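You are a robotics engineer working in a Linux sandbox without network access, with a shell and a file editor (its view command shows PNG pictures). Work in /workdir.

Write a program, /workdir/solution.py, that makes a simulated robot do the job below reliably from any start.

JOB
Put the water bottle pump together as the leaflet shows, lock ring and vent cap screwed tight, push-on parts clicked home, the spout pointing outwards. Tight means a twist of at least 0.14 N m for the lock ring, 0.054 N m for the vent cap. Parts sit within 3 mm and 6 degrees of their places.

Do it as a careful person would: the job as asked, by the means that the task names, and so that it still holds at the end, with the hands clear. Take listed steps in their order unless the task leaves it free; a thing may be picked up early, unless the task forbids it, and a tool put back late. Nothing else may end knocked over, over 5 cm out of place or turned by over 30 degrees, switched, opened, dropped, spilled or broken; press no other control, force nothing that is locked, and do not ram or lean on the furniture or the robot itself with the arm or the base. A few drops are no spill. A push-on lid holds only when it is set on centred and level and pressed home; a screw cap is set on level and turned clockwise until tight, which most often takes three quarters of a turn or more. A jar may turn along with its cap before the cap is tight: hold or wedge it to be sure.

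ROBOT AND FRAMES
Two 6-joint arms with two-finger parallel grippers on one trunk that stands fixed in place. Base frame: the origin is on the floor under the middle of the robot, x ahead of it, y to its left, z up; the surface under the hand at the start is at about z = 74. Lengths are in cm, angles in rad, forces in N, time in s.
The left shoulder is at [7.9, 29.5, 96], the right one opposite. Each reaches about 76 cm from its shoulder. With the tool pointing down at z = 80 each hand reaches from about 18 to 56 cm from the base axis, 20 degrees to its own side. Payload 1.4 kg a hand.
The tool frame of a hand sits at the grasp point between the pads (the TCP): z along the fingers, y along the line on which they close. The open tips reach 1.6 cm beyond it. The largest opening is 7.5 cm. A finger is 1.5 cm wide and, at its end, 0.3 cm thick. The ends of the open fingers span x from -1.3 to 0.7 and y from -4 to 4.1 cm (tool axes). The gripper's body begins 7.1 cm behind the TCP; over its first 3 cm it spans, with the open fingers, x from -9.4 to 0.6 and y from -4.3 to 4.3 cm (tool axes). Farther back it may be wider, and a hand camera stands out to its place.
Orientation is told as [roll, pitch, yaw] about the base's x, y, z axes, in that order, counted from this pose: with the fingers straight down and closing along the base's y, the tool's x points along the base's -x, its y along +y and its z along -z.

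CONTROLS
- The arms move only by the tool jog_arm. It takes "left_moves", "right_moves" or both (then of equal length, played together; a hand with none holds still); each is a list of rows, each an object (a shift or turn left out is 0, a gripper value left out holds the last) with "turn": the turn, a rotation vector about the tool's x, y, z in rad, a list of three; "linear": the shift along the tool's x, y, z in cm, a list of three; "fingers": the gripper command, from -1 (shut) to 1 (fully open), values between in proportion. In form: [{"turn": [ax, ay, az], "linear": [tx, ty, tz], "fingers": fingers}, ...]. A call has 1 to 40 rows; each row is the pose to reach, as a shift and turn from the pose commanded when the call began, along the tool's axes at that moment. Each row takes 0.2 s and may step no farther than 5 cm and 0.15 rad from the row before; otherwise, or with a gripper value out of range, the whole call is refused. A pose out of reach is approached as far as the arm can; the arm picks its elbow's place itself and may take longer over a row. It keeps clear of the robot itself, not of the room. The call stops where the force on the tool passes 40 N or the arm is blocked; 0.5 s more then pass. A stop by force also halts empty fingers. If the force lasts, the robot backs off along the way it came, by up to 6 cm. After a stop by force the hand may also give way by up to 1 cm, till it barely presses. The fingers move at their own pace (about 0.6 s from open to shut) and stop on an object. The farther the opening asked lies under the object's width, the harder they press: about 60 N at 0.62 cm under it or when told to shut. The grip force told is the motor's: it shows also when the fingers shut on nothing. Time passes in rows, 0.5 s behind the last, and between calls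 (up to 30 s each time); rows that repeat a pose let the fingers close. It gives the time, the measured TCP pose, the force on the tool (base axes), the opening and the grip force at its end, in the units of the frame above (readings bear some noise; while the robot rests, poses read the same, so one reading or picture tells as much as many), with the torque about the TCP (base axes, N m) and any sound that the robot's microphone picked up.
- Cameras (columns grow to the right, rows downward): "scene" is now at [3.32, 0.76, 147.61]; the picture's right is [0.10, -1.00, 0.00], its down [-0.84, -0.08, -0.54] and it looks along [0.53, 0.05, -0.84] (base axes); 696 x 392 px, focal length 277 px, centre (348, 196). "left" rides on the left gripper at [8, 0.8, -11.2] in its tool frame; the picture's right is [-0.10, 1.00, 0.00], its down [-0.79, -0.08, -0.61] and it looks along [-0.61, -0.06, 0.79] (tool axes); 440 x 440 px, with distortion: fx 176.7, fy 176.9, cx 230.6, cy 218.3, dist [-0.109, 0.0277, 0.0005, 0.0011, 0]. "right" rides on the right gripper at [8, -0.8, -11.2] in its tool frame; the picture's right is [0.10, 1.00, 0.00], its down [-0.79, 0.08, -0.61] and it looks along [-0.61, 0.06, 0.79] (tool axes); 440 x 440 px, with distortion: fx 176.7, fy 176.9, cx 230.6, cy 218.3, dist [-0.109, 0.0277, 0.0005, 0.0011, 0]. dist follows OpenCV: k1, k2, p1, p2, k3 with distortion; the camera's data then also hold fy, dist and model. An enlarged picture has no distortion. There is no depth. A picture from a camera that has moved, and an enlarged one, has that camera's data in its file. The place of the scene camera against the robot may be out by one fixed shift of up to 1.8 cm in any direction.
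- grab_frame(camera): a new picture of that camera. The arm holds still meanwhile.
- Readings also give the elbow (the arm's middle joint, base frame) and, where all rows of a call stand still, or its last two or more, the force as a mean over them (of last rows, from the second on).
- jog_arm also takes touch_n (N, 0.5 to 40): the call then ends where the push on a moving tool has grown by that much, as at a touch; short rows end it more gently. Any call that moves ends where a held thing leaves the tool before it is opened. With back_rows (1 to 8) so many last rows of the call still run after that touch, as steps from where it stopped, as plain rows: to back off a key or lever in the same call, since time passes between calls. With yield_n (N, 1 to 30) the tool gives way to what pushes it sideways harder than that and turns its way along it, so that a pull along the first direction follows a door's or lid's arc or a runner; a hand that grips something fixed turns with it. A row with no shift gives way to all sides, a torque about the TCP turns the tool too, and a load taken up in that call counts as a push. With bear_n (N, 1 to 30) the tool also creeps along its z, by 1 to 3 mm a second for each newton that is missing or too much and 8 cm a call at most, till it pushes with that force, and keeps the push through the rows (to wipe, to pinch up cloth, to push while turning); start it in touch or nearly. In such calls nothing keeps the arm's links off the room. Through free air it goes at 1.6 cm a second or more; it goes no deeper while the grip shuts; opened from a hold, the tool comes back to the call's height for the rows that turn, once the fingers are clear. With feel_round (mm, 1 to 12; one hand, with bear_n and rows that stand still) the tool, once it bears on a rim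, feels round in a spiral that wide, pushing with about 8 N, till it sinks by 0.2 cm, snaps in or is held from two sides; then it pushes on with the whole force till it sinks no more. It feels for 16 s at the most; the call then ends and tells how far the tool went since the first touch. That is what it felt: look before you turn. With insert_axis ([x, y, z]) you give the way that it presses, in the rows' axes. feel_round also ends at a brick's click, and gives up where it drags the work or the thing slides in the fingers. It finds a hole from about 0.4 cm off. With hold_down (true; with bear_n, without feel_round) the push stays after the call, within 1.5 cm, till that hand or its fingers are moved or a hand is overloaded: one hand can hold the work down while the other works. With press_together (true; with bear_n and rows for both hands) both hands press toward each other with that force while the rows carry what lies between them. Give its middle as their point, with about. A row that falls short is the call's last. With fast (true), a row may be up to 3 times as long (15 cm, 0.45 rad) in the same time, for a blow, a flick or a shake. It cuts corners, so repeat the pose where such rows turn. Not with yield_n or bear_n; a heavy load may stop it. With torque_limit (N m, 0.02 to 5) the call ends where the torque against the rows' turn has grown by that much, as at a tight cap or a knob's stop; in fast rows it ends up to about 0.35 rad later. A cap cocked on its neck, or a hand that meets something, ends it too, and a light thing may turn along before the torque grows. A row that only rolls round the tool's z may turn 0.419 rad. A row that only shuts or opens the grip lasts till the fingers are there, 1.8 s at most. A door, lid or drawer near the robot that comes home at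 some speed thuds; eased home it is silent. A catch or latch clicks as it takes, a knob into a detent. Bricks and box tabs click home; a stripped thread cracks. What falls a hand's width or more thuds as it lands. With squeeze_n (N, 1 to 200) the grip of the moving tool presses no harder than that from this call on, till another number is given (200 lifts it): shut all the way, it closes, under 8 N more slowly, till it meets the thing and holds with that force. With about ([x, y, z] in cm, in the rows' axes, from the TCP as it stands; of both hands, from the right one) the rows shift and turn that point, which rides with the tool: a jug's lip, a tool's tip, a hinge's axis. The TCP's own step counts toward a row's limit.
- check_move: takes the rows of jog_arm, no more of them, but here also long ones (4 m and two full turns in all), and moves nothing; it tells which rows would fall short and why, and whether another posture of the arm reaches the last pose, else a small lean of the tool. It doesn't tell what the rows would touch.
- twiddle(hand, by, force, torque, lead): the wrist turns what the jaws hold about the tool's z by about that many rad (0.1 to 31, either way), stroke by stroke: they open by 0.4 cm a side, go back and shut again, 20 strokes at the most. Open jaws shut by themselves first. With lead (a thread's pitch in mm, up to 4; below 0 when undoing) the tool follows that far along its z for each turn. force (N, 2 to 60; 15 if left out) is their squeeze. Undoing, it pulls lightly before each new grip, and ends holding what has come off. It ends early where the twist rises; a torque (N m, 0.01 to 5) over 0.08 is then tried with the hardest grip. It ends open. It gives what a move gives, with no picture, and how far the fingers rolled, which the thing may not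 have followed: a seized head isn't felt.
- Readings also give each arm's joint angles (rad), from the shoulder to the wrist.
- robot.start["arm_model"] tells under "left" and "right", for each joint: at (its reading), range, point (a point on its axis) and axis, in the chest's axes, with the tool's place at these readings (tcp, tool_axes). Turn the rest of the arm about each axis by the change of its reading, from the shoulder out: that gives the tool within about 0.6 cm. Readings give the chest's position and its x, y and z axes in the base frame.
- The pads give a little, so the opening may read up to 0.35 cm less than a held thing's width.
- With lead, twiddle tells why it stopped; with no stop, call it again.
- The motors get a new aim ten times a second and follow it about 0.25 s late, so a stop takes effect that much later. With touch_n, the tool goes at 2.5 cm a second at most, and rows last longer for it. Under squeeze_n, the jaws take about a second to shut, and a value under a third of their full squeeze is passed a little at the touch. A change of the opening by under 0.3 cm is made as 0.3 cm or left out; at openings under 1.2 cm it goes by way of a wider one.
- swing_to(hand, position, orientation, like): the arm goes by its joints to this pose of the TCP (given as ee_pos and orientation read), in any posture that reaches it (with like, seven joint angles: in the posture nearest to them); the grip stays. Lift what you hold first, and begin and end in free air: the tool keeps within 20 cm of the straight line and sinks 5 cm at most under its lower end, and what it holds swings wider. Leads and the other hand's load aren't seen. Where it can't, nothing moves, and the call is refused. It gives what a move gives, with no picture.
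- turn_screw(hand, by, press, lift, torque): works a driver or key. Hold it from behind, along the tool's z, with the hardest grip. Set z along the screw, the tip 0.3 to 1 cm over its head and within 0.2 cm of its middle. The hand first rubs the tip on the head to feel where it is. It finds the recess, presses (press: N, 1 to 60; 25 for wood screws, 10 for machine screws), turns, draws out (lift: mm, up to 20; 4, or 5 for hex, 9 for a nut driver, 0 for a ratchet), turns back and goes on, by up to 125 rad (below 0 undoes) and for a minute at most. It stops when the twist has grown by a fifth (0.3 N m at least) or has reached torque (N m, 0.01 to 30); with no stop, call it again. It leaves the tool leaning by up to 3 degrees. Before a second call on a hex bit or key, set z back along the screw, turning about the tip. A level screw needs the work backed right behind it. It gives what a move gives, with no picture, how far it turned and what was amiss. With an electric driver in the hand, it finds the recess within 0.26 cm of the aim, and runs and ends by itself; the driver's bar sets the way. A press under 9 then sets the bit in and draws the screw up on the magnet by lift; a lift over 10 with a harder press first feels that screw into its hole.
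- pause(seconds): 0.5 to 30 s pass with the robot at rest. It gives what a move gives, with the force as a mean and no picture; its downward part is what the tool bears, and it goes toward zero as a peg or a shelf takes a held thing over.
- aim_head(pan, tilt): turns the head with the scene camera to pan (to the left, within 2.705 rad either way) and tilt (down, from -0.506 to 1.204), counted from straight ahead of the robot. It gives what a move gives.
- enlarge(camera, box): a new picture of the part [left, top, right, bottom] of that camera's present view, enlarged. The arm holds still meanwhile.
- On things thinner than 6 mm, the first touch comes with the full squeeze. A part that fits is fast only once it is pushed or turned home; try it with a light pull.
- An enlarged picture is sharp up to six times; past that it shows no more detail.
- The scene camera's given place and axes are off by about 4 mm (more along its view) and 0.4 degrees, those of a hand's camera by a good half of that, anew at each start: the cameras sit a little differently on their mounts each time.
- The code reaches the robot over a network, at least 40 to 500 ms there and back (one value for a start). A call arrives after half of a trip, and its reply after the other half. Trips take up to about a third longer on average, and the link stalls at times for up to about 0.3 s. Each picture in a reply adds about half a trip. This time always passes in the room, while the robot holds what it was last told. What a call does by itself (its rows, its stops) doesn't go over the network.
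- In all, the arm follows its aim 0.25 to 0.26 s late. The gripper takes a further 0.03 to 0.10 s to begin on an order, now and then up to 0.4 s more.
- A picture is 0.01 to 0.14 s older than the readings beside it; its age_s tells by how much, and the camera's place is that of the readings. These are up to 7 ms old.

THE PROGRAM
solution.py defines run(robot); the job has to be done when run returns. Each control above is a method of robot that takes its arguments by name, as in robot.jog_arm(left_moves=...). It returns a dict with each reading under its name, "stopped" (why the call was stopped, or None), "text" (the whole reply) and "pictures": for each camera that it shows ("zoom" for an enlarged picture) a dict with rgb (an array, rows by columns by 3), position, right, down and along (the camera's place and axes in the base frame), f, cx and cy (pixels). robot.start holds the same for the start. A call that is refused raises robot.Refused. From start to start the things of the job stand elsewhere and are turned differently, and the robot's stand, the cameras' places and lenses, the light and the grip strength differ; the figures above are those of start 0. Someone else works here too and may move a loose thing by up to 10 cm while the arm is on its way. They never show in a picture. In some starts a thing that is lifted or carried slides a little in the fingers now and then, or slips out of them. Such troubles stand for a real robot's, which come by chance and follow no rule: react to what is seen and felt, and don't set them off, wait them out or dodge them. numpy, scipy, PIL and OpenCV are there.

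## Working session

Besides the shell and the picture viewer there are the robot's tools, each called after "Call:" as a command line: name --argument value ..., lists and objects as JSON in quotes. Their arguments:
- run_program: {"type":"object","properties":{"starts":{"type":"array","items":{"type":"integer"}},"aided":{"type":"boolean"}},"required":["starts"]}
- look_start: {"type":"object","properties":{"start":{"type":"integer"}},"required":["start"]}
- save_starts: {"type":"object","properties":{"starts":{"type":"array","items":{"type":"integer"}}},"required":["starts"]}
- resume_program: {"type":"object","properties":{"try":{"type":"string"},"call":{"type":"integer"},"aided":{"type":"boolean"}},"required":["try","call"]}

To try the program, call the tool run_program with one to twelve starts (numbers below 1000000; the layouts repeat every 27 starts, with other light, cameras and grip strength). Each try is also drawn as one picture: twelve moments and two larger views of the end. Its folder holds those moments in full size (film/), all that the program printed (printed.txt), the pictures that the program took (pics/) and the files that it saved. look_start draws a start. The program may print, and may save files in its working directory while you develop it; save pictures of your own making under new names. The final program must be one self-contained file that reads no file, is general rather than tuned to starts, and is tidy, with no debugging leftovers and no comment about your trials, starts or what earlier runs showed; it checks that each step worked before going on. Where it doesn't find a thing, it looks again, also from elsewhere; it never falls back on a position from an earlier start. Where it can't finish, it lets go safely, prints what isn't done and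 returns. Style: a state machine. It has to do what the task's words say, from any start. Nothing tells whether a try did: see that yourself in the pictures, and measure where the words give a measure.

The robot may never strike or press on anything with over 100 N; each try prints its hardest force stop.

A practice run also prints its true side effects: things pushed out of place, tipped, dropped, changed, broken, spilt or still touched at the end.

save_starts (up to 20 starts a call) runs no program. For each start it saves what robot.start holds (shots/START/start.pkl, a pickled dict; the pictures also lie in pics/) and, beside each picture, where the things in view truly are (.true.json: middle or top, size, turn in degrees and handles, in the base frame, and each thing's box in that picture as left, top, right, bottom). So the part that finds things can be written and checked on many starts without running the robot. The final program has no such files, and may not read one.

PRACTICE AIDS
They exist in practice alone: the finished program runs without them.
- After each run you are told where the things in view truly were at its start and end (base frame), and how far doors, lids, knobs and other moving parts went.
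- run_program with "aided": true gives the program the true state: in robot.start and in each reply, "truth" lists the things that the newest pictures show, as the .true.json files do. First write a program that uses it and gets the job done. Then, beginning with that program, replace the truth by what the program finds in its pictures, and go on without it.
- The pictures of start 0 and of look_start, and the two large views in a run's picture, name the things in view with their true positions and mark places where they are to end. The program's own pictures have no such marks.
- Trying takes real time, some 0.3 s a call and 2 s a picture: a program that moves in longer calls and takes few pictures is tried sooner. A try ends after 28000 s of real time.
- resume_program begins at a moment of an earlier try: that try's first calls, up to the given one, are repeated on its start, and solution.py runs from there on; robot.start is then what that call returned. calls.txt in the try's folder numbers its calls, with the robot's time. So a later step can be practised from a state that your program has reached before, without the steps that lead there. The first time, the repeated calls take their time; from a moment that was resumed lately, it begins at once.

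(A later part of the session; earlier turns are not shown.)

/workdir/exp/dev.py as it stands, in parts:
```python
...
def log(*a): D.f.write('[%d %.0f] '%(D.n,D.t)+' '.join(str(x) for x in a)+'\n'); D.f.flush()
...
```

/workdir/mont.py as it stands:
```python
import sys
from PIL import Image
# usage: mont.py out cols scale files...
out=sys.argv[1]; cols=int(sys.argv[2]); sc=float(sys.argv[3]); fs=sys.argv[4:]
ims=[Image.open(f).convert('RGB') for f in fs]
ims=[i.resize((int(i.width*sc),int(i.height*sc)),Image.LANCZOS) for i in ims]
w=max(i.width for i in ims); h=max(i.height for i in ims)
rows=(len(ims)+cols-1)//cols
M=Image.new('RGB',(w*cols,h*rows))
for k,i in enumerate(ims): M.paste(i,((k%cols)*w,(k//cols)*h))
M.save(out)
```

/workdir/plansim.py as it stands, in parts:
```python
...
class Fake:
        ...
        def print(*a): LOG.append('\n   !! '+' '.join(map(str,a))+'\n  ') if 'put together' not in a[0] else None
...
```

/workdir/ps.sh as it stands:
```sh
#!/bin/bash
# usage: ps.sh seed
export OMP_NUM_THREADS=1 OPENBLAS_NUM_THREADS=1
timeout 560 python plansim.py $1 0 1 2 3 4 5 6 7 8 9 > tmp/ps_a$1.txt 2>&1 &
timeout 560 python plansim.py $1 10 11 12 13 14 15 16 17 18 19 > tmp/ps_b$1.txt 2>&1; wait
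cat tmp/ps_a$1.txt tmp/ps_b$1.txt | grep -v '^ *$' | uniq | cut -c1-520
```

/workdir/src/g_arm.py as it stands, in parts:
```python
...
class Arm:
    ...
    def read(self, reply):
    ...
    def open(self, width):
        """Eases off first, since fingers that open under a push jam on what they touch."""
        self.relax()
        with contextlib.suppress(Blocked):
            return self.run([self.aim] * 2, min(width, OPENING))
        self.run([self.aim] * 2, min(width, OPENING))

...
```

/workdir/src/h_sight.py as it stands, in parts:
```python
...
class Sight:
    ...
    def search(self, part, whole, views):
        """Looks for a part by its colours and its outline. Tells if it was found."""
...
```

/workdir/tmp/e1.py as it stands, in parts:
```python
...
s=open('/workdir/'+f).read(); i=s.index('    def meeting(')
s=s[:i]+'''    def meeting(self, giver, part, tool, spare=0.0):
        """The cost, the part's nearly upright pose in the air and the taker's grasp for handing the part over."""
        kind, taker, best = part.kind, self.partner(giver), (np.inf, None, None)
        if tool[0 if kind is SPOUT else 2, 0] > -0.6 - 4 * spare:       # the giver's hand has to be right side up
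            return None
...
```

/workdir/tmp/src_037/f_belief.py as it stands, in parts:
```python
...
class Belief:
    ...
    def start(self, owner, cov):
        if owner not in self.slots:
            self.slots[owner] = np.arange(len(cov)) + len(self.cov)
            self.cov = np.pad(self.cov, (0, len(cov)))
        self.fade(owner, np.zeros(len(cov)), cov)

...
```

```bash
cd /workdir && cat src/g_arm.py src/e_chain.py
```

```text
# ---------------------------------------------------------------- moving an arm
# The joints are soft springs with friction: a joint comes to rest a lag short of its aim.
# All moves are therefore made in joint space, with the aim led by that lag.

STIFFNESS = np.array([80, 80, 80, 10, 10, 10]) * 100.0          # N cm / rad
RUN_UP = np.array([0.008, 0.04, 0.018, 0.025, 0.025, 0.025])    # a joint is set finely from this far back
EASE = np.array([0.003, 0, 0.008, 0.017, 0.009, 0.008])         # and then its aim is eased off, so that it stays
HOVER = 0.03                                                    # the shoulder's turn for the last descent
LAG = np.array([[7, 29, 11, 25, 20, 15], [7, 29, 23, 25, 20, 15]]) / 1000      # going back, going forward
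MOST_LAG = np.array([15, 60, 45, 55, 50, 65]) / 1000
SHOULDER = np.arange(6) == 1
SLACK = np.array([0.0008, 0.0008, 0.001, 0.002, 0.002, 0.002])


class Setback(Exception):
    """Something didn't go as planned, and the step has to be taken up again."""


class Blocked(Setback):
    """An arm has met something."""


class Link:
    """The robot; every reply updates both arms, and a click that is heard is noted."""

    def __init__(self, robot):
        self.robot, self.arms, self.clicked = robot, [], False
        self.berth = 0.0        # more room between the arms, once the robot has found them too close

    def call(self, name, **arguments):
        reply = getattr(self.robot, name)(**arguments)
        if "left_ee_pos" in reply:
            self.clicked |= bool(re.search("heard:.*(snap|click)", reply["text"]))
            for arm in self.arms:
                arm.read(reply)
                if reply["stopped"]:        # a stop of either arm resets the commands of both
                    arm.lose_aim()
        return reply


class Arm:
    """An arm with its gripper and camera. q are the joints as read, aim as commanded, pose is the true tool pose."""

    def __init__(self, link, side, belief):
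        start = link.robot.start
        self.link, self.side, self.belief, self.chain = link, side, belief, Chain(start, side)
        self.sign = 1 if side == "left" else -1
        self.way = np.array([1, 1, 1, -1, 1, 1])
        self.lag = LAG.copy()
        # Joint offsets, backlash, sag, passing slack, the base's pose and the tool's.
        self.errors = np.r_[np.zeros(6), [-0.002, -0.001, -0.001, -0.004, -0.004, -0.004], np.zeros(21)]
        belief.start(self, variance([0.03] * 6, [0.002] * 6, [0.006] * 3, SLACK, [0.4] * 3, [0.008] * 3,
                                    [0.25] * 3, [0.006] * 3))
        self.q = self.aim = np.array(start[side + "_joint angles"])[REAL_JOINTS]
        self.read(start)
        self.aim, self.strain, self.aim_known = self.q.copy(), np.zeros(6), True
        self.load, self.grasp, self.held_width, self.mount_error = None, None, 0.0, np.eye(4)
        self.lens = {key: value for key, value in start["pictures"][side].items() if key != "rgb"}
        self.mount, self.wood = inv(self.reading) @ camera_frame(self.lens), np.zeros(3)
        self.home = np.array([-0.35, -0.15, 1.75, 1.2, np.pi / 2, 0])
        link.arms.append(self)

    # ------------------------------------------------------------ where it is

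    def read(self, reply):
        def own(name):
            return np.array(reply[f"{self.side}_{name}"], float)
        self.reading = pose(own("ee_pos"), Rotation.from_euler("xyz", own("orientation")).as_matrix() @ DOWN)
        q = self.chain.inverse(self.reading)
        coarse = own("joint angles")[REAL_JOINTS]
        q = coarse if q is None or abs(q - coarse).max() > 0.02 else q
        keep = np.ones(len(self.errors))
        keep[15:21] = np.exp(-np.sqrt(abs(q - self.q)))
        self.errors *= keep
        self.belief.fade(self, keep, variance(np.zeros(15), SLACK * np.sqrt(1 - keep[15:21] ** 2), np.zeros(12)))
        self.q, self.width, self.grip_force = q, float(own("width")), float(own("grip_force"))
        self.wrench = np.r_[own("ft_force"), 100 * own("ft_torque")]

    def joint_terms(self, q, play):
        """How the first 21 errors turn the joints."""
        pitch = np.cumsum(q[1:4])
        arms = np.sin(pitch + np.angle(self.chain.links)) * (1, 1, 0.8)
        sag = np.zeros((6, 3))
        sag[1:4] = np.diag(np.cumsum(arms[::-1])[::-1])
        return np.c_[np.eye(6), np.diag(play), sag, np.eye(6)]

    def ends(self):
        base = pose(self.chain.points[0])
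        return nudged(base, self.errors[21:27]) @ inv(base), nudged(np.eye(4), self.errors[27:])

    @property
    def play(self):
        return np.tanh((self.aim - self.q) / 0.006)

    def pose_at(self, q, play=None):
        base, tool = self.ends()
        return base @ self.chain.forward(q + self.joint_terms(q, self.way if play is None else play) @ self.errors[:21]) @ tool

    @property
    def pose(self):
        return self.pose_at(self.q, self.play)

    def joints_for(self, T, room=0.06):
        """The joints, as read, that put the tool at T; None if it can't get there."""
        base, tool = self.ends()
        q = self.chain.inverse(inv(base) @ T @ inv(tool))
        if q is not None:
            q = q - self.joint_terms(q, self.way) @ self.errors[:21]
            if self.chain.room(q) >= room:
                return q
        return None

    def terms(self, point):
        T = self.pose
        joints = self.chain.jacobian(self.q + self.errors[:6], point) @ self.joint_terms(self.q, self.play)
        return [(self, np.c_[joints, lever(self.chain.points[0], point), lever(T[:3, 3], point) @ twice(T[:3, :3])])]

    def correct(self, step):
        self.errors += step

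    def believed(self, told=None):
        """Where the hand's camera truly is, given where the robot says it is."""
        return self.pose @ inv(self.mount_error) @ (self.mount if told is None else inv(self.reading) @ told)

    def beads(self, q=None, width=None, own_view=False):
        """Spheres that cover the arm: the fingers first, then the hand and the links."""
        q, width = self.q if q is None else q, self.width if width is None else width
        T, points, _ = self.chain.unfold(q + self.joint_terms(q, self.way) @ self.errors[:21])
        base, tool = self.ends()
        fingers = FINGER_BEADS + (0, width / 2, 0, 0)
        lens = np.zeros((0, 4)) if own_view else [np.r_[self.mount[:3, 3], 1.8]]
        hand = np.vstack([fingers, fingers * (1, -1, 1, 1), HAND_BEADS, lens])
        links = [np.r_[points[i] + s * (points[i + 1] - points[i]), 4.2] for i in (1, 2) for s in (0.25, 0.5, 0.75, 1)]
        motor = points[4] + 2.5 * unit(points[4] - apply(T, self.chain.wrist_in_tool))
        links = np.array([*links, np.r_[motor, 3.3]])
        return np.vstack([np.c_[apply(base @ T @ tool, hand[:, :3]), hand[:, 3]],
                          np.c_[apply(base, links[:, :3]), links[:, 3]]])

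    def screens(self, own_view):
        """The arm as shapes that hide things from a camera."""
        T = self.pose
        rest = self.beads(own_view=own_view)[2 * len(FINGER_BEADS) + 12:]
        return [*[(FINGER_HULLS[s], T @ pose(s * self.width / 2 * EY)) for s in (-1, 1)], (PALM, T),
                ([Beads(rest)], np.eye(4))]

    # ------------------------------------------------------------ commands

    def run(self, aims, width=None, **options):
        """Takes the aim through these joint angles, a row or more for each."""
        path, last = [], self.aim
        for aim in aims:
            step = gap(self.chain.forward(aim), self.chain.forward(last))
            count = 1 + int(max(norm(step[:3]) / 3.6, norm(step[3:]) / 0.125, abs(aim - last).max() / 0.14))
            path += [last + (aim - last) * (i + 1) / count for i in range(count)]
            last = aim
        fingers = {} if width is None else {"fingers": float(np.clip(2 * width / OPENING - 1, -1, 1))}
        for first in range(0, len(path), 40):
            back = inv(self.chain.forward(self.aim))
            poses = [back @ self.chain.forward(aim) for aim in path[first:first + 40]]
            rows = [{"linear": T[:3, 3].tolist(), "turn": rotvec(T[:3, :3]).tolist(), **fingers} for T in poses]
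            self.aim = path[first:first + 40][-1].copy()
            reply = self.link.call("jog_arm", **{self.side + "_moves": rows}, **options)
            short = re.search(r"short by ([\d.]+) cm and ([\d.]+) rad", reply["text"])
            self.aim_known &= not short
            if reply["stopped"]:
                raise Blocked(f"the {self.side} arm {reply['stopped']}")
            if short and (float(short[1]) > 0.3 or float(short[2]) > 0.12):
                self.lose_aim()
                self.link.berth = min(self.link.berth + 0.6 * ("other arm" in reply["text"]), 1.8)
                raise Setback(f"the {self.side} arm fell {short[0]}")

    def lose_aim(self):
        self.aim, self.strain, self.aim_known = self.q.copy(), np.zeros(6), False

    def lead(self, way):
        """The lag of each joint when it goes that way."""
        return np.where(way > 0, self.lag[1], -self.lag[0]) * (way != 0)

    def learn_lag(self, aim, way):
        for j in np.flatnonzero(way):
            at = int(way[j] > 0), j
            self.lag[at] += 0.6 * (np.clip((aim[j] - self.q[j]) * way[j], LAG[at] / 3, MOST_LAG[j]) - self.lag[at])

    def follow(self, path, width=None, strains=None, **options):
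        """Takes the joints themselves through these angles; strains are their deflections by a push."""
        aims, last, mark = [], self.q, self.q
        lead = np.clip(self.aim - self.q - self.strain, -self.lag[0] - 0.005, self.lag[1] + 0.005)
        if path[0][1] < self.q[1] - 0.002 and lead[1] > -self.lag[0, 1] / 2 and strains is None:
            aims += [np.where(SHOULDER, self.q - self.lag[0], self.q + lead)] * 2       # or the hand would dip at first
        for q, strain in zip(path, strains or [np.zeros(6)] * len(path)):
            going = abs(q - mark) > 0.002
            lead, mark = np.where(going, self.lead(np.sign(q - mark)), lead), np.where(going, q, mark)
            if abs(q - last).max() > 0.12:
                aims.append(last + lead + 0.15 * (q - last))
            aims.append(q + lead + strain)
            last, self.strain = q, strain
        self.run(aims, width, **options)

    def strain_for(self, q, point, force):
        """The deflection of the joints that pushes down at point with this force."""
        return -force * self.chain.jacobian(q + self.errors[:6], point)[2] / STIFFNESS

    def find_aim(self):
        """After a stop the commanded pose is in doubt; a move to an absolute pose, in free air, settles it."""
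        if not self.aim_known or self.chain.bend(self.q) < 0 or (abs(self.aim - self.q) > MOST_LAG + 0.02).any():
            self.lose_aim()
            self.aim[1:4] += max(0.3 - self.chain.bend(self.q), 0) * np.array([-0.6, 1, -0.4])
            T = self.chain.forward(self.aim)
            reply = self.link.call("swing_to", hand=self.side, position=T[:3, 3].tolist(),
                                   orientation=Rotation.from_matrix(T[:3, :3] @ DOWN).as_euler("xyz").tolist(),
                                   like=np.insert(self.aim, 2, 0).tolist())
            self.aim_known = not reply["stopped"]

    def line(self, T, step=1.2):
        """The joints along the straight way from here to T; None if part of it is out of reach."""
        here = self.pose
        d = gap(T, here)
        count = 1 + int(max(norm(d[:3]) / step, norm(d[3:]) / 0.1))
        path = [self.joints_for(nudged(here, d * (i + 1) / count), room=0.03) for i in range(count)]
        return None if any(q is None for q in path) else path

    def slide_to(self, T, width=None, step=1.2, **options):
        path = self.line(T, step)
        if path is None:
            raise Setback(f"the {self.side} arm can't go straight there")
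        self.follow(path, width, **options)

    def eased(self):
        """The aim, taken back so far that no joint is about to slip."""
        return self.q + np.clip(self.aim - self.q, EASE - LAG[0] - (0, 0, 0.003, 0, 0, 0), LAG[1] - EASE)

    def set_joints(self, target, chosen):
        """Sets the chosen joints finely: each steps back and comes up from its usual side."""
        way = self.way * chosen
        behind = (target - self.q) * way > np.minimum(RUN_UP, 0.025)
        back = np.where(behind, self.q + self.lead(way), target - way * RUN_UP + self.lead(-way))
        back = np.where(chosen, back, self.eased())
        end = np.where(chosen, target + self.lead(way), self.eased())
        self.run([back, back, back, (back + end) / 2, end, end, end, end - way * EASE])
        self.learn_lag(end, way)

    def nearest(self, T, point, chosen, weights):
        """The joints that come nearest to T when only the chosen ones turn, and the weighted miss at point."""
        local, q = apply(inv(T), point), self.q.copy()
        play = np.where(chosen, self.way, self.play)
        for _ in range(4):
            here = self.pose_at(q, play)
            miss = weights * np.r_[point - apply(here, local), gap(T, here)[3:]]
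            J = weights[:, None] * self.chain.jacobian(q + self.errors[:6], apply(here, local))[:, chosen]
            q[chosen] += np.linalg.lstsq(J, miss, rcond=None)[0]
        return q, miss

    def hover(self, T, point, within=0.08, tilt=0.02, turn=0.05, height=HOVER):
        """Stands so that the shoulder alone, coming down, takes the tool to T. Tells if it had to move."""
        weights = 1 / np.array([within, within, within, tilt, tilt, turn])
        for attempt in range(8):
            for joints, enough in (([1], 1.0), ([0, 1, 3], 0.7), ([0, 1, 3, 4, 5], 0.7), (range(6), np.inf)):
                chosen = np.isin(range(6), joints)
                q, miss = self.nearest(T, point, chosen, weights)
                if max(norm(miss[:3]), norm(miss[3:5]), abs(miss[5])) < enough * (1 + 0.1 * attempt):
                    break
            if abs(q - self.q).max() > 0.35 or self.chain.room(q) < 0.02 or self.chain.bend(q) < 0.15:
                raise Setback(f"the {self.side} arm can't be set there")
            q[1] -= height
            chosen &= abs(q - self.q) > 0.0004
            chosen[1] = abs(q[1] - self.q[1]) > 0.3 * height
            if not chosen.any():
                return attempt > 0
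            if attempt >= 3 and (abs(q - self.q) > 0.8 * RUN_UP).sum() >= 2:
                self.aim_known = False
                raise Setback(f"the {self.side} arm doesn't go where it is sent")
            self.set_joints(q, chosen)
        return True

    def descend(self, T, point):
        """Comes down from hovering, by the shoulder alone, till point is at its height or touches."""
        def missing():
            return self.nearest(T, point, SHOULDER, np.array([0, 0, 1, 0, 0, 0]))[0][1] - self.q[1]

        end = np.where(SHOULDER, self.q + missing() + max(self.lag[1, 1], 0.024), self.eased())
        self.run([self.eased(), (self.eased() + end) / 2, end])
        for _ in range(2):
            if missing() > 0.003:
                self.run([self.aim + SHOULDER * (missing() + 0.002)])

    def sink(self, T, point, depth):
        """Goes straight down the line of T by depth, by the shoulder and the wrist alone."""
        top = apply(self.pose @ inv(T), point)[2] - point[2]
        moving, weights = np.isin(range(6), [1, 3]), np.array([1, 1, 3, 0, 0, 0])
        heights = top - np.linspace(0, depth, 1 + int(np.ceil(depth / 0.3)))[1:]
        self.follow([self.nearest(lifted(T, h), point + h * EZ, moving, weights)[0] for h in heights])

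    def bear(self, point, force):
        """Pushes straight down at point, from where it is, and keeps pushing."""
        rest = self.q + self.lead(self.way) * (0, 1, 0, 0.5, 0, 0)
        self.strain = self.strain_for(self.q, point, force)
        self.run([rest + share * self.strain for share in (0.2, 0.4, 0.6, 0.8, 0.9, 1, 1, 1)])

    def rub(self, point, force):
        """Pushes down at point and stirs it in a growing spiral; the soft wrist takes up most of the stirring."""
        moving, weights = np.isin(range(6), [0, 3]), np.array([1, 1, 0, 0, 0, 0])
        shifts = [(0.15 + 0.018 * i) * heading(i * np.pi / 4) for i in range(28)] + [np.zeros(3)] * 3
        path = [self.nearest(pose(shift) @ self.pose, point + shift, moving, weights)[0] for shift in shifts]
        self.follow(path, strains=[self.strain_for(self.q, point, force)] * len(path))
        self.relax()

    def relax(self, width=None):
        strain, self.strain = self.strain, np.zeros(6)
        self.run([self.q + share * strain for share in (0.7, 0.35, 0)], width)

    def circle(self, centre, lean, yaw, press=0.0):
        """Turns the hand slowly to this yaw, its fingertips round centre, pressing down meanwhile, and lets it settle."""
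        turn = wrap(yaw - tool_yaw(self.pose))
        yaws = np.linspace(yaw - turn, yaw, 2 + int(abs(turn) / 0.05))[1:]
        path = [self.joints_for(tip_at(centre, tool_axes(y, lean)), 0.03) for y in (*yaws, yaw, yaw)]
        if any(q is None for q in path):
            raise Setback(f"the {self.side} arm can't turn there")
        self.follow(path, strains=[self.strain_for(q, centre, press * min(1, (i + 1) / 2)) for i, q in enumerate(path)])

    def open(self, width):
        """Eases off first, since fingers that open under a push jam on what they touch."""
        self.relax()
        with contextlib.suppress(Blocked):
            return self.run([self.aim] * 2, min(width, OPENING))
        self.run([self.aim] * 2, min(width, OPENING))

    def shut(self, force):
        self.run([self.aim] * 3, 0, squeeze_n=force)


# ---------------------------------------------------------------- kinematics

REAL_JOINTS = [0, 1, 3, 4, 5, 6]


class Chain:
    """An arm as the robot describes it: a turret, three parallel joints, a wrist and a roll."""

    def __init__(self, start, side):
        model = start["arm_model"][side]
        chest = pose(start["chest position"], np.array(start["chest axes"]).T)
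        self.low, self.high = np.array(model["range"])[REAL_JOINTS].T
        self.points = apply(chest, np.array(model["point"])[REAL_JOINTS])
        self.axes = np.array([unit(chest[:3, :3] @ model["axis"][j]) for j in REAL_JOINTS])
        self.tool = chest @ pose(model["tcp"], Rotation.from_matrix(np.array(model["tool_axes"]).T).as_matrix())
        self.tool, self.points, self.axes = self.unfold(-np.array(model["at"])[REAL_JOINTS])
        self.wrist = self.points[4] + self.axes[4] * ((self.points[5] - self.points[4]) @ self.axes[4])
        self.wrist_in_tool = apply(inv(self.tool), self.wrist)
        self.links = np.diff([complex(p[2], p[0]) for p in (*self.points[1:4], self.wrist)])

    def unfold(self, q):
        """The tool's pose, and a point on each joint's axis with its direction."""
        R, t, points, axes = np.eye(3), np.zeros(3), [], []
        for p, a, angle in zip(self.points, self.axes, q):
            points.append(R @ p + t)
            axes.append(R @ a)
            R = R @ rot(a * angle)
            t = points[-1] - R @ p
        return pose(t, R) @ self.tool, np.array(points), np.array(axes)

    def forward(self, q):
        return self.unfold(q)[0]

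    def jacobian(self, q, point):
        """How the joints shift and turn a point that rides with the tool."""
        _, points, axes = self.unfold(q)
        return np.vstack([np.cross(axes, point - points).T, axes.T])

    def inverse(self, T):
        """The joint angles for a tool pose, elbow up and ranges unchecked; None beyond the arm's length."""
        base, (upper, fore, last) = self.points[0], self.links
        w = apply(T, self.wrist_in_tool) - base
        turret = azimuth(w)
        R = rot(-turret * EZ) @ T[:3, :3]
        pitch = np.arctan2(R[0, 2], R[2, 2])
        bend = np.arccos(np.clip(R[:, 2] @ self.tool[:3, 2], -1, 1))
        roll = rotvec(rot(-bend * self.axes[4]) @ rot(-pitch * EY) @ R @ self.tool[:3, :3].T) @ self.axes[5]
        shoulder = self.points[1] - base
        d = complex(w[2] - shoulder[2], np.hypot(w[0], w[1]) - shoulder[0]) - last * np.exp(1j * pitch)
        c = (abs(d) ** 2 - abs(upper) ** 2 - abs(fore) ** 2) / (2 * abs(upper) * abs(fore))
        if abs(c) > 1:
            return None
        elbow = np.arccos(c) - np.angle(fore / upper)
        lift = np.angle(d / (upper + fore * np.exp(1j * elbow)))
        return np.array([turret * self.axes[0, 2], lift, elbow, wrap(pitch - lift - elbow), bend, roll])

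    def bend(self, q):
        """How far the elbow is from being straight; a nearly straight arm can't be set finely."""
        return q[2] + np.angle(self.links[1] / self.links[0])

    def room(self, q):
        """How far the joints are from their ends."""
        return min((q - self.low).min(), (self.high - q).min(), self.bend(q) / 2)
```

```bash
cd /workdir && cat plansim.py pt.sh cl.sh ovs.sh; nproc; ./cl.sh 041_start21 195 240
```

```text
import glob,sys,json,pickle,time,traceback
exec(compile(''.join(open(f).read() for f in sorted(glob.glob('/workdir/src/*.py'))),'all','exec'),globals())
np.set_printoptions(precision=2,suppress=True,linewidth=200)
cv2.setNumThreads(1)
class Fake:
    class Refused(Exception): pass
    def __init__(s,n): s.start=pickle.load(open('/workdir/shots/%d/start.pkl'%n,'rb'))
    def aim_head(s,**k): return {}
    def grab_frame(s,camera): return s.start
    def enlarge(s,camera,box): return {'pictures':{'zoom':s.start['pictures']['scene']}}
LOG=[]
def follow(s,path,width=None,strains=None,**o):
    s.q=np.array(path[-1]); s.aim=s.q+s.way*.02
    if width is not None: s.width=width; s.grip_force=0
Arm.follow=follow
Arm.hover=lambda s,*a,**k: False
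def descend(s,T,point):
    q=s.joints_for(T,0.0)
    if q is None: raise Setback('descend out of reach')
    follow(s,[q])
Arm.descend=descend
Arm.sink=lambda s,T,p,d: follow(s,[s.joints_for(lifted(s.pose,-d),-1)])
def bear(s,p,f): s.link.clicked|=f>15
Arm.bear=bear
def relax(s,width=None):
    s.strain=np.zeros(6)
    if width: s.width=width; s.grip_force=0
Arm.relax=relax
Arm.rub=lambda *a: None
def open_(s,w): s.width=min(w,OPENING); s.grip_force=0
Arm.open=open_
def shut(s,f): s.width=s.load and s.width or s.expect; s.grip_force=20
Arm.shut=shut
_reach=Hands.reach
def reach(s,part,g): g.arm.expect=g.width; _reach(s,part,g)
Hands.reach=reach
Sight.look=lambda *a,**k: True
Sight.find=lambda s: None
def hook(s,arm,place): s.land(arm,lambda: lifted(s.body.pose@place,3))
Fitter.hook=hook
_stroke=Fitter.stroke
def stroke(s,arm,part,lean,a,b,grip):
    t=s.turned; _stroke(s,arm,part,lean,a,b,grip); s.turned=t+6 if grip else 0
    return float(s.turned>THREAD_TURN)
Fitter.stroke=stroke
def note(name,fmt):
    fn=getattr(Job,name)
    def g(s,*a,**k): LOG.append(fmt(s,*a,**k)); return fn(s,*a,**k)
    setattr(Job,name,g)
short=lambda k:k.name.split()[-1] if k is not SEAL else 'seal'
note('take',lambda s,p,g:'%s:%s%s'%(short(p.kind),g.arm.side[0].upper(),'(%.1f)'%g.slant if g.slant else ''))
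note('put_down',lambda s,a,T:'->(%d,%d,%d)'%(*T[:2,3],np.degrees(azimuth(T[:3,0]))))
note('advance',lambda s:'|')
_screw=Job.screw
def screw(s,arm,part): LOG.append('span%.1f'%np.ptp(s.turning(arm,part.kind,s.body.pose)[2])); return _screw(s,arm,part)
Job.screw=screw
def build(n,seed=0):
    rng=np.random.default_rng(n+1000*seed); J=Job(Fake(n)); T={}
    for c in ('scene','left','right'):
        for t in json.load(open('/workdir/shots/%d/pics/000_%s.true.json'%(n,c)))['things']: T[t['name']]=t
    view=J.sight.survey()
    for k,p in J.parts.items():
        if k is BALL: continue
        t=T.get('small dish',T.get('valve ball')) if k is DISH else T[k.name]; c=np.array(t['centre']); yaw=np.radians(t['yaw'])
        if k is PIPE:
            f=J.sight.identify(view,p,c,J.sight.screens(J.sight.head))
            R=set_down(k,f.T)[:3,:3] if f.score>.5 and abs(f.T[2,2])<.5 and not seed else rot(rng.uniform(0,6.3)*EZ)@k.lying[0][:3,:3]; z=k.lying[0][2,3]
        elif k is SPOUT: L=k.lying[rng.integers(2)]; R=rot(yaw*EZ)@L[:3,:3]; z=L[2,3]
        else: R=rot(yaw*EZ); z=0
        p.rest(pose((*(c-R@k.middle)[:2],TABLE+z),R))
    J.sight.table.account_for(view,[p for p in J.parts.values() if p.parent is None])
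    for a in J.arms: follow(a,[a.home],OPENING)
    J.uncalibrated=[]
    return J
def shove(J,p,rng):
    spots,clear=J.free_spots(p); d=np.linalg.norm(spots-p.middle,axis=1); ok=np.flatnonzero((clear>p.kind.radius+1)&(d>6)&(d<10))
    if len(ok): p.rest(pose((spots[rng.choice(ok)]-p.middle)*(1,1,0))@p.pose)
if __name__=='__main__':
    seed=int(sys.argv[1])
    for n in map(int,sys.argv[2:]):
        LOG.clear(); J=build(n,seed); t=time.process_time(); rng=np.random.default_rng(seed*100+n)
        if seed:
            for k in (BODY,*STEPS):
                if k is not BALL and rng.random()<.3: shove(J,J.parts[k],rng)
        print_=print
        def print(*a): LOG.append('\n   !! '+' '.join(map(str,a))+'\n  ') if 'put together' not in a[0] else None
        PATIENCE=20
        try: J.work(J.survey)
        except Exception: LOG.append(traceback.format_exc())
        del print
        print('%d body(%d,%d) %.0fs %s:'%(n,*build(n).body.pose[:2,3],time.process_time()-t,'DONE' if not J.todo else 'FAIL'),*LOG,flush=True)
#!/bin/bash
# tail view of ps.sh: only what follows the Nth fitted part
./ps.sh $1 > /dev/null; cat tmp/ps_a$1.txt tmp/ps_b$1.txt | grep -v '^ *$' | uniq | awk -v n=${2:-6} -F'|' '/^[0-9]+ body/{split($1,a,": "); s=a[1]":"; for(i=n+1;i<=NF;i++) s=s $i "|"; print s; next}{print}' | cut -c1-330
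#!/bin/bash
# usage: cl.sh RUN [from] [to] : compact log
grep -v "None stops so far: [0-9]*\(, the hardest at [0-9]* N\)\?$" runs/$1/log.txt | awk -v a=${2:-0} -v b=${3:-99999} '{n=substr($1,2)+0} /Traceback/{exit} n>=a&&n<=b' | grep -vE "${DROP:-  fit#|let_go|  hover|STATE (survey|fetch)|station|  descend}" | sed -E 's/^\[([0-9]+) [0-9]+\] +/\1 /; s/ real [0-9]+//; s/the readings are from after the stop//; s/the commanded pose is now the measured one//' | cut -c1-${W:-150} | awk '/ stroke /{printf "%s ",$NF; s=1; next}{if(s)print ""; s=0; print}'
#!/bin/bash
# usage: ovs.sh RUN from to [cols] [scale] [regex]: overlays of calls from..to
f=$(awk -v a=$2 -v b=$3 '{n=substr($1,2)+0} n>=a&&n<=b' runs/$1/log.txt | grep -E "fit#.*${6:-}" | grep -o 'fit#[0-9]*' | cut -c5- | while read i; do printf "runs/$1/ov/%03d.jpg " $i; done)
python mont.py tmp/m.png ${4:-5} ${5:-0.8} $f
2
205 lowered to 0.00: beside 0.13 above 0.14 tilt 0.008 F [-2. -1.  4.]
206 push left 
209 REPLY jog_arm None heard: snap
210 pushed: beside 0.14 above -0.02 tilt 0.012
210 leave left
212 STATE check valve cage
217 inspect left valve cage -> True
217 off seat 0.03 -0.03 0.002 clicked True
217 STATE advance valve cage
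231 search pump body   -> False
231 seek pump body
238 search pump body   -> False
```

```bash
cd /workdir && DROP=XXXX ./cl.sh 041_start21 195 232; python - <<'E'
import pickle,numpy as np
np.set_printoptions(precision=2,suppress=True,linewidth=200)
R=pickle.load(open('/workdir/runs/041_start21/rec.pkl','rb'))
for n,name,k,r,a in R:
    if 203<=n<=222: print(n,name,k,r['left_ee_pos'],r['left_width'],r['left_grip_force'],r['left_ft_force'],a[0][2][:3,3])
E
./ovs.sh 041_start21 209 218 4 1.0
```

```text
197 hover l 4 calls; miss [-0.03  0.08  0.01] [-0.3 -0.  -0.1] up 30 lag [ 4 20 -3 -2 -9 -5]
198 fit#104 l pump body 0.65 685 [ 0.01 -0.02  0.  ] [0.1 0.  0.1]
199 fit#105 l valve cage 0.67 312 [0.01 0.01 0.02] [ 0.2 -0.1 -0. ]
199 hover l 0 calls; miss [-0.04  0.06  0.02] [-0.4  0.  -0.3] up 30 lag [ 4 20 -3 -2 -9 -5]
201 descend [-0.17 -0.11 -0.38  0.4   0.65  0.37] F [-5.  0.  2. -1.  6.  4.]
205 lowered to 0.00: beside 0.13 above 0.14 tilt 0.008 F [-2. -1.  4.]
206 push left 
209 REPLY jog_arm None heard: snap
210 pushed: beside 0.14 above -0.02 tilt 0.012
210 leave left
212 STATE check valve cage
213 fit#106 l pump body 0.70 468 [ 0.06 -0.05  0.  ] [0.1 0.1 0.3]
214 fit#107 l valve cage 0.60 380 [-0.03  0.12 -0.  ] [-0.4 -0.4 -0. ]
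216 fit#108 l pump body 0.26 590 [0.17 0.05 0.03] [0.4 0.  0.1]
217 fit#109 l pump body 0.30 424 [ 0.98 -0.84 -0.02] [-0.3  0.1 -4. ]
217 inspect left valve cage -> True
217 off seat 0.03 -0.03 0.002 clicked True
217 STATE advance valve cage
219 let_go
219 STATE survey bellows
221 fit#110 s pump body 0.05 557 [-0.06 -0.   -0.01] [-0.1 -0.   1.7]
222 fit#111 s dish 0.72 127 [-0.03 -0.02  0.09] [ 0.1 -0.2  0.1]
222 fit#112 s lock ring 0.90 193 [-0.05 -0.01  0.11] [ 0.  -0.2 -0.1]
223 fit#113 s vent cap 0.93 46 [ 0.01 -0.01 -0.02] [-0. -0.  0.]
223 fit#114 s press top 0.85 185 [-0.02  0.    0.03] [-0.  -0.1  0.1]
224 fit#115 s spout 0.74 158 [ 0.1  -0.03 -0.2 ] [0.3 0.1 0.2]
225 fit#116 s bellows 0.75 316 [-0.05  0.    0.08] [-0.   0.1  0. ]
226 fit#117 s riser pipe 0.71 111 [ 0.03 -0.   -0.05] [-0.2  0.2 -0.3]
231 search pump body   -> False
231 seek pump body
203 jog_arm {} [48.49, 31.65, 80.73] 2.44 30.0 [0.3, 0.8, 2.0] [48.4  31.3  80.78]
204 jog_arm {} [48.49, 31.64, 80.71] 2.44 29.4 [-0.2, 0.8, 2.1] [48.4  31.29 80.76]
205 jog_arm {} [48.48, 31.64, 80.69] 2.44 29.9 [-1.9, -0.6, 3.5] [48.38 31.29 80.74]
206 jog_arm {'squeeze_n': 200} [48.48, 31.63, 80.68] 2.41 49.7 [-0.9, 0.5, 2.3] [48.38 31.27 80.73]
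207 jog_arm {} [48.44, 31.73, 80.36] 2.41 49.4 [-5.2, -0.1, 16.5] [48.37 31.37 80.42]
208 jog_arm {} [48.48, 31.8, 80.65] 2.41 49.7 [2.5, -0.3, 2.6] [48.42 31.38 80.68]
209 jog_arm {} [48.35, 31.87, 80.13] 2.41 50.1 [2.7, -0.3, 25.2] [48.28 31.5  80.19]
210 jog_arm {} [48.43, 31.78, 80.53] 2.41 49.9 [-0.9, -0.5, 2.2] [48.37 31.26 80.57]
211 jog_arm {} [48.44, 31.79, 80.57] 2.41 49.9 [-0.8, 0.3, 0.6] [48.43 31.36 80.56]
212 jog_arm {} [48.44, 31.79, 80.58] 2.81 0.0 [0.5, 0.4, 1.0] [48.39 31.36 80.56]
215 jog_arm {} [47.9, 31.62, 83.67] 2.9 0.0 [-0.7, 0.8, -5.6] [47.89 31.36 83.54]
218 jog_arm {} [47.64, 31.45, 83.91] 2.9 0.0 [2.8, 0.5, -4.9] [47.64 31.16 83.78]
219 jog_arm {} [30.36, 38.8, 103.42] 2.9 0.1 [4.4, 0.5, 3.8] [ 30.48  38.55 103.52]
```

View /workdir/tmp/m.png

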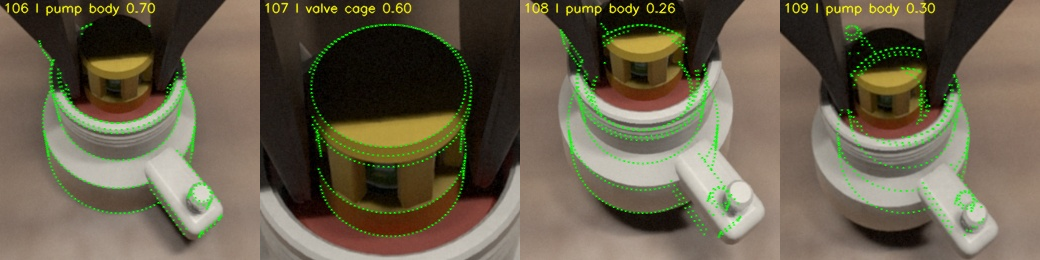

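```bash
cd /workdir && DROP=XXXX ./cl.sh 041_start21 150 197; for r in runs/0{39,41}_*; do echo $r $(python - <<E
import pickle,re
R=pickle.load(open('$r/rec.pkl','rb')); L=open('$r/log.txt').read()
m=re.search(r'\[(\d+) \d+\] STATE check valve cage',L)
if m:
    n=int(m[1]); s=re.findall(r'leave (left|right)',L[:m.start()])[-1]
    print([(x[0],round(x[4][s=='right'][2][2,3]-74,2),x[3][s+'_width']) for x in R if n-2<=x[0]<=n+4])
E
); done
```

```text
151 descend [ 0.07 -0.04  0.16  0.18 -0.64  0.08] F [-6.  1.  4.  0. -7.  3.]
151 leave left
153 STATE check valve ball
154 fit#83 l pump body 0.63 712 [-0.01  0.02 -0.02] [0.1 0.2 0.1]
155 fit#84 l valve ball 0.87 50 [-0.09  0.01  0.16] [-0.2 -1.1  0. ]
157 fit#85 l pump body 0.64 775 [-0.06  0.01  0.03] [0.1 0.1 0.1]
158 fit#86 l valve ball 0.79 58 [ 0.13 -0.02 -0.23] [0.3 1.5 0. ]
158 inspect left valve ball -> True
158 off seat 0.01 0.02 0.000 clicked False
158 STATE advance valve ball
159 let_go
159 STATE survey valve cage
161 fit#87 s pump body 0.75 587 [-0.01  0.   -0.08] [-0.1  0.2  0.3]
162 fit#88 s dish 0.72 127 [-0.05 -0.03  0.11] [ 0.1 -0.2 -0. ]
163 fit#89 s valve cage 0.81 113 [ 0.01  0.   -0.01] [-0.  0.  0.]
163 fit#90 s lock ring 0.90 193 [-0.05 -0.02  0.12] [ 0.  -0.2 -0.2]
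164 fit#91 s vent cap 0.93 46 [ 0.02 -0.01 -0.03] [-0. -0.  0.]
164 fit#92 s press top 0.85 183 [-0.02  0.    0.03] [-0.  -0.1  0. ]
165 fit#93 s spout 0.75 158 [ 0.11 -0.03 -0.23] [0.3 0.1 0.2]
165 fit#94 s bellows 0.76 316 [-0.07 -0.    0.1 ] [-0.1  0.   0.1]
165 fit#95 s riser pipe 0.71 111 [ 0.03  0.   -0.06] [-0.1  0.1 -0.2]
165 STATE fetch valve cage
165 station valve cage -> left
165 take valve cage left 0.00
167 fit#96 l valve cage 0.66 334 [-0.02  0.08  0.08] [ 0.2  0.3 -1.8]
172 hover l 4 calls; miss [ 0.1   0.21 -0.01] [-0.7 -0.5  0.2] up 31 lag [  0   5  11 -18  10   6]
173 fit#97 l valve cage 0.68 354 [-0.03 -0.17  0.06] [ 0.3  0.1 -0.4]
173 hover l 0 calls; miss [ 0.08  0.08 -0.02] [-0.6 -0.6  1.8] up 31 lag [  0   5  11 -18  10   6]
175 descend [-0.54  0.09 -0.51  0.9   1.45 -1.74] F [-3.  1.  2. -2. 11. -3.]
177 STATE fit valve cage
178 engage left 
178 land left 
179 fit#98 l pump body 0.68 792 [-0.04  0.06 -0.02] [0.2 0.  0.3]
180 fit#99 l valve cage 0.62 320 [0.02 0.13 0.81] [ 0.8 -0.1 -0. ]
189 hover l 8 calls; miss [-0.13  0.07  0.05] [-0.2  0.2 -0.2] up 33 lag [  4  21  -1   0 -11  -5]
190 fit#100 l pump body 0.65 691 [ 0.07 -0.03 -0.01] [ 0.1 -0.1  0.2]
191 fit#101 l valve cage 0.68 310 [-0.25 -0.03  0.07] [ 0.2  0.6 -0. ]
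192 fit#102 s pump body 0.70 440 [ 0.    0.01 -0.02] [ 0.1 -0.   0.3]
193 fit#103 s valve cage 0.74 74 [-0.02  0.01 -0.07] [-0.4  0.7  0.1]
197 hover l 4 calls; miss [-0.03  0.08  0.01] [-0.3 -0.  -0.1] up 30 lag [ 4 20 -3 -2 -9 -5]
runs/039_start1 [(220, np.float64(7.6), 2.4), (221, np.float64(7.59), 2.4), (222, np.float64(7.59), 3.0), (225, np.float64(10.02), 3.0)]
runs/039_start17 [(229, np.float64(7.64), 2.41), (230, np.float64(7.65), 2.41), (231, np.float64(7.65), 3.02), (234, np.float64(10.15), 3.02)]
runs/039_start19 [(223, np.float64(8.1), 2.38), (224, np.float64(8.15), 2.38), (225, np.float64(8.15), 3.56), (228, np.float64(10.29), 3.56)]
runs/039_start3 [(266, np.float64(7.74), 2.39), (267, np.float64(7.75), 2.39), (268, np.float64(7.75), 3.61), (271, np.float64(9.74), 3.61)]
runs/039_start4
runs/039_start6 [(243, np.float64(7.62), 2.38), (244, np.float64(7.57), 2.38), (245, np.float64(7.57), 2.99), (248, np.float64(9.7), 2.99)]
runs/039_start7 [(279, np.float64(7.81), 2.38), (280, np.float64(7.8), 2.38), (281, np.float64(7.8), 3.6), (284, np.float64(9.88), 3.6)]
runs/039_start9 [(224, np.float64(7.77), 2.38), (225, np.float64(7.78), 2.38), (226, np.float64(7.78), 3.58), (229, np.float64(9.55), 3.58)]
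runs/041_start20 [(165, np.float64(7.89), 2.38), (166, np.float64(7.87), 2.38), (167, np.float64(7.89), 3.58), (170, np.float64(10.37), 3.58)]
runs/041_start21 [(210, np.float64(6.57), 2.41), (211, np.float64(6.56), 2.41), (212, np.float64(6.56), 2.81), (215, np.float64(9.54), 2.9)]
runs/041_start22
runs/041_start23 [(243, np.float64(7.77), 2.4), (244, np.float64(7.74), 2.4), (245, np.float64(7.73), 3.59), (248, np.float64(9.48), 3.59)]
runs/041_start24 [(230, np.float64(7.74), 2.38), (231, np.float64(7.72), 2.38), (232, np.float64(7.72), 3.6), (235, np.float64(10.24), 3.6)]
runs/041_start25 [(165, np.float64(7.75), 2.4), (166, np.float64(7.73), 2.4), (167, np.float64(7.73), 3.6), (170, np.float64(9.99), 3.6)]
runs/041_start26
runs/041_start4 [(277, np.float64(7.81), 2.38), (278, np.float64(7.79), 2.38), (279, np.float64(7.79), 3.58), (282, np.float64(10.2), 3.58)]
```

```bash
cd /workdir && python - <<'E'
import pickle,numpy as np
np.set_printoptions(precision=2,suppress=True,linewidth=200)
R=pickle.load(open('/workdir/runs/041_start21/rec.pkl','rb'))
for n,name,k,r,a in R:
    if 166<=n<=182: print(n,name,k,r['left_ee_pos'],r['left_width'],r['left_grip_force'],r['left_ft_force'],a[0][2][:3,3],((a[0][0]-a[0][1])*1000).round(),a[0][1])
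E
./ovs.sh 041_start21 166 192 5 0.9 cage; grep -h "  descend" runs/04[01]_*/log.txt runs/039*/log.txt | sed 's/.*descend \[//' | awk '{print $3}' | sort -n | awk '{a[NR]=$1}END{print NR; for(i=1;i<=12;i++)printf "%s ",a[i]; print a[int(NR/10)],a[int(NR/2)],a[int(NR*.9)]}'
```

```text
166 jog_arm {} [54.23, 7.46, 79.84] 4.38 0.0 [6.0, -1.0, 0.0] [53.76  7.3  79.63] [  4. -34.  70. -29. -10.  21.] [0.35 1.34 0.4  1.42 1.54 1.71]
168 jog_arm {} [54.47, 7.81, 78.43] 4.38 0.0 [11.9, -4.0, -1.0] [53.82  7.24 78.19] [ -8. -43.  45. -43.  14.  12.] [0.34 1.3  0.54 1.31 1.56 1.72]
169 jog_arm {} [54.59, 7.83, 77.74] 4.38 0.0 [10.4, -3.1, -1.8] [54.08  7.56 77.48] [  5. -31.  -8.  -4.   9.   8.] [0.34 1.3  0.56 1.28 1.56 1.72]
170 jog_arm {} [55.0, 7.25, 78.52] 4.38 0.0 [1.6, -0.6, 1.9] [54.44  6.78 78.39] [ -2.   9.  13. -19.   8.   6.] [0.35 1.3  0.54 1.28 1.56 1.72]
171 jog_arm {} [55.25, 7.23, 78.74] 4.38 0.1 [-10.2, 3.1, 1.5] [54.66  6.74 78.56] [ -2.   1.  36. -24.   9.   5.] [0.35 1.3  0.52 1.29 1.56 1.72]
172 jog_arm {} [55.26, 7.44, 78.84] 4.38 0.1 [-11.3, 2.9, 1.0] [54.72  7.02 78.7 ] [  0.   5.  11. -18.  10.   6.] [0.35 1.3  0.52 1.29 1.56 1.72]
174 jog_arm {} [54.52, 7.67, 77.56] 4.38 0.0 [0.5, -0.3, 2.6] [54.06  7.34 77.44] [ -1.  48. -22.   0.  10.   5.] [0.35 1.31 0.56 1.28 1.56 1.72]
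175 jog_arm {} [54.26, 7.8, 76.71] 4.38 0.1 [-2.7, 0.9, 2.3] [53.8  7.5 76.6] [  0.  38. -19.  -1.  10.   6.] [0.35 1.33 0.55 1.28 1.56 1.72]
176 jog_arm {'squeeze_n': 30} [54.18, 7.78, 75.89] 2.44 29.8 [-5.2, 1.8, 1.3] [53.75  7.44 75.78] [ -1.  17. -10.   3.  10.   6.] [0.35 1.35 0.54 1.28 1.56 1.72]
177 jog_arm {} [54.13, 7.72, 79.53] 2.44 29.8 [-8.4, 3.4, 0.4] [53.83  7.52 79.42] [  6.  36. -59.  48.  10.   7.] [0.35 1.34 0.42 1.42 1.56 1.72]
178 jog_arm {} [48.34, 32.01, 86.04] 2.44 29.8 [-7.0, -1.3, -0.6] [48.27 31.4  86.09] [ -5.  24. -21. -23.  13. -16.] [-0.04  0.82  1.15  1.15  1.6  -0.  ]
181 jog_arm {} [48.15, 31.78, 82.92] 2.44 30.1 [0.3, -0.9, 2.9] [48.12 31.2  83.  ] [ -5.  32.   5. -21. -20. -16.] [-0.04  0.84  1.23  1.05  1.58 -0.01]
182 jog_arm {} [49.08, 31.88, 82.7] 2.44 30.4 [-3.2, -0.2, 1.2] [49.09 31.51 82.77] [  4.  24.   4.  -2. -11.  -7.] [-0.04  0.84  1.23  1.01  1.58 -0.  ]
525
-1.14 -0.67 -0.63 -0.63 -0.58 -0.54 -0.51 -0.51 -0.51 -0.51 -0.45 -0.44 -0.26 -0.02 0.13
```

View /workdir/tmp/m.png

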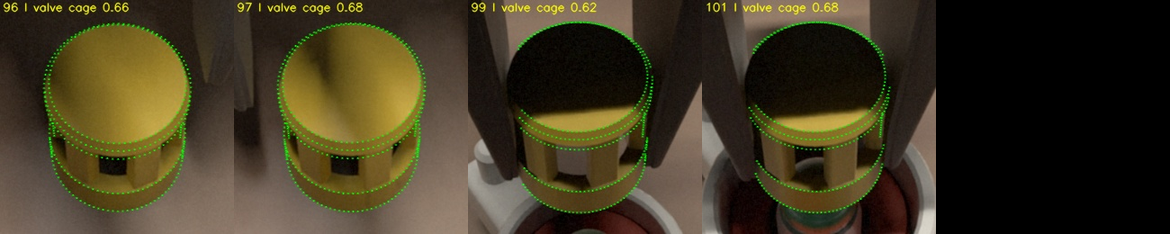

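```bash
cd /workdir && cat ps.sh; (timeout 500 python plansim.py 0 20 21 22 23 > tmp/a.txt 2>&1 &  timeout 500 python plansim.py 0 25 26 24 > tmp/b.txt 2>&1; wait); cat tmp/a.txt tmp/b.txt | grep -v '^ *$' | uniq | cut -c1-400; python - <<'E'
import json
for n in (13,26,20,25,7):
    T={}
    for c in ('scene','left','right'):
        for t in json.load(open('/workdir/shots/%d/pics/000_%s.true.json'%(n,c)))['things']: T[t['name']]=t
    print(n,[(k.split()[-1][:5],round(t['centre'][0]),round(t['centre'][1])) for k,t in T.items() if 'centre' in t])
E
python mont.py tmp/m.png 2 1.0 shots/13/pics/000_scene.png shots/26/pics/000_scene.png shots/20/pics/000_scene.png shots/25/pics/000_scene.png
```

```text
#!/bin/bash
# usage: ps.sh seed
export OMP_NUM_THREADS=1 OPENBLAS_NUM_THREADS=1
timeout 560 python plansim.py $1 0 1 2 3 4 5 6 7 8 9 > tmp/ps_a$1.txt 2>&1 &
timeout 560 python plansim.py $1 10 11 12 13 14 15 16 17 18 19 > tmp/ps_b$1.txt 2>&1; wait
cat tmp/ps_a$1.txt tmp/ps_b$1.txt | grep -v '^ *$' | uniq | cut -c1-520
20 body(30,49) 10s FAIL: seal:L | ball:L | cage:L | body:L ->(46,18,-95) bellows:L | ring:L span0.8 | cap:L span0.9 | body:L ->(44,18,68) pipe:L pipe:R 
   !! fetch: nowhere to put the riser pipe
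   !! recover: nowhere to put the riser pipe
   !! give_up: nowhere to put the riser pipe
   !! Not done: riser pipe, spout, press top
21 body(60,31) 35s DONE: body:L(0.4) ->(48,31,29) seal:L | ball:L | cage:L | body:L ->(34,18,-85) bellows:L(0.2) | ring:L span0.6 | cap:R ->(36,0,-132) cap:L span0.8 | body:L ->(40,5,46) pipe:L ->(37,29,-101) pipe:L pipe:R ->(34,-8,38) pipe:L | spout:R(0.2) spout:L | top:L(0.8) ->(38,36,-101) top:L |
22 body(53,-5) 17s DONE: body:L(0.6) ->(38,24,-86) seal:R ->(36,6,2) seal:L | ball:L | cage:L | bellows:R(0.6) ->(36,6,154) bellows:L | ring:L span0.8 | cap:L span1.0 | body:L ->(38,16,72) pipe:R pipe:L | spout:R(0.7) spout:L | top:L |
23 body(49,-4) 29s DONE: seal:L(0.8) ->(36,0,99) seal:R | ball:R(0.6) | cage:R | body:R(0.2) ->(48,-16,98) bellows:L ->(40,2,44) bellows:R(0.2) | ring:L ->(38,2,-21) ring:R span0.8 | cap:R(0.6) ->(38,-36,151) cap:R span0.9 | body:R ->(40,3,45) pipe:R(0.2) pipe:L | spout:R spout:L | top:L(0.8) ->(38,24,-151) top:L |
25 body(49,41) 9s FAIL: seal:L(0.2) | ball:L(0.2) | cage:L(0.2) | body:L ->(46,17,-95) bellows:L | ring:L span0.8 | cap:L span0.9 | body:L ->(44,18,68) pipe:L(0.9) ->(56,10,11) pipe:L(0.5) ->(47,33,-97) pipe:L pipe:R 
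   !! fetch: nowhere to put the riser pipe
   !! recover: nowhere to put the riser pipe
   !! give_up: nowhere to put the riser pipe
   !! Not done: riser pipe, spout, press top
26 body(56,18) 38s DONE: seal:R(0.8) ->(30,0,-63) seal:L | ball:L(0.4) | 
   !! fetch: no way to bring the valve cage
   | body:L ->(40,22,-88) bellows:R ->(32,-2,125) bellows:L | ring:R ->(32,-2,115) ring:L span0.8 | cap:R ->(30,-4,-138) cap:L span0.9 | body:L ->(38,15,72) pipe:R pipe:L | spout:R ->(34,-12,112) spout:R(0.2) spout:L | top:L |
24 body(26,-15) 48s DONE: seal:L ->(36,2,-156) seal:R | ball:R | cage:R(0.8) ->(38,-36,138) cage:R | body:R ->(38,-24,86) bellows:L(0.2) ->(32,8,129) bellows:R | ring:R(0.6) ->(48,-36,58) ring:R span0.8 | cap:R span1.0 | body:R(0.4) ->(36,12,71) pipe:R(0.5) ->(33,-11,133) pipe:R pipe:L | spout:R(0.5) spout:L | top:L |
13 [('body', 36, 5), ('ring', 76, 4), ('ball', 51, 4), ('bello', 65, -3), ('cage', 58, -13), ('ring', 42, -10), ('cap', 52, -4), ('pipe', 26, -20), ('spout', 44, -26), ('top', 52, -19), ('leafl', 65, -31), ('refle', 16, -48), ('dish', 51, 4), ('door', 33, 85)]
26 [('body', 56, 18), ('ring', 63, -2), ('ball', 50, 7), ('bello', 42, -12), ('cage', 75, 16), ('ring', 48, -21), ('cap', 41, -26), ('pipe', 51, -12), ('spout', 35, -19), ('top', 44, -2), ('dish', 50, 7), ('lens', 14, -38), ('leafl', 68, -26)]
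20 [('body', 30, 50), ('ring', 54, 46), ('ball', 41, 31), ('bello', 43, 52), ('cage', 37, 41), ('ring', 26, 38), ('cap', 34, 33), ('pipe', 46, 39), ('spout', 71, 21), ('top', 54, 26), ('dish', 41, 31)]
25 [('body', 50, 42), ('ring', 42, 50), ('ball', 34, 46), ('bello', 34, 34), ('cage', 35, 54), ('ring', 27, 57), ('cap', 58, 24), ('pipe', 66, 11), ('spout', 40, 28), ('top', 69, 31), ('dish', 34, 46), ('carto', 47, 80)]
7 [('body', 39, 2), ('ring', 58, 17), ('ball', 54, 9), ('bello', 48, -13), ('cage', 65, 5), ('ring', 60, 0), ('cap', 53, -22), ('pipe', 35, -29), ('spout', 25, -12), ('top', 36, -11), ('refle', 16, -48), ('lens', 14, -38), ('leafl', 22, -71), ('base', -1, -49), ('louvr', -1, -66), ('door', 33, 85)]
```

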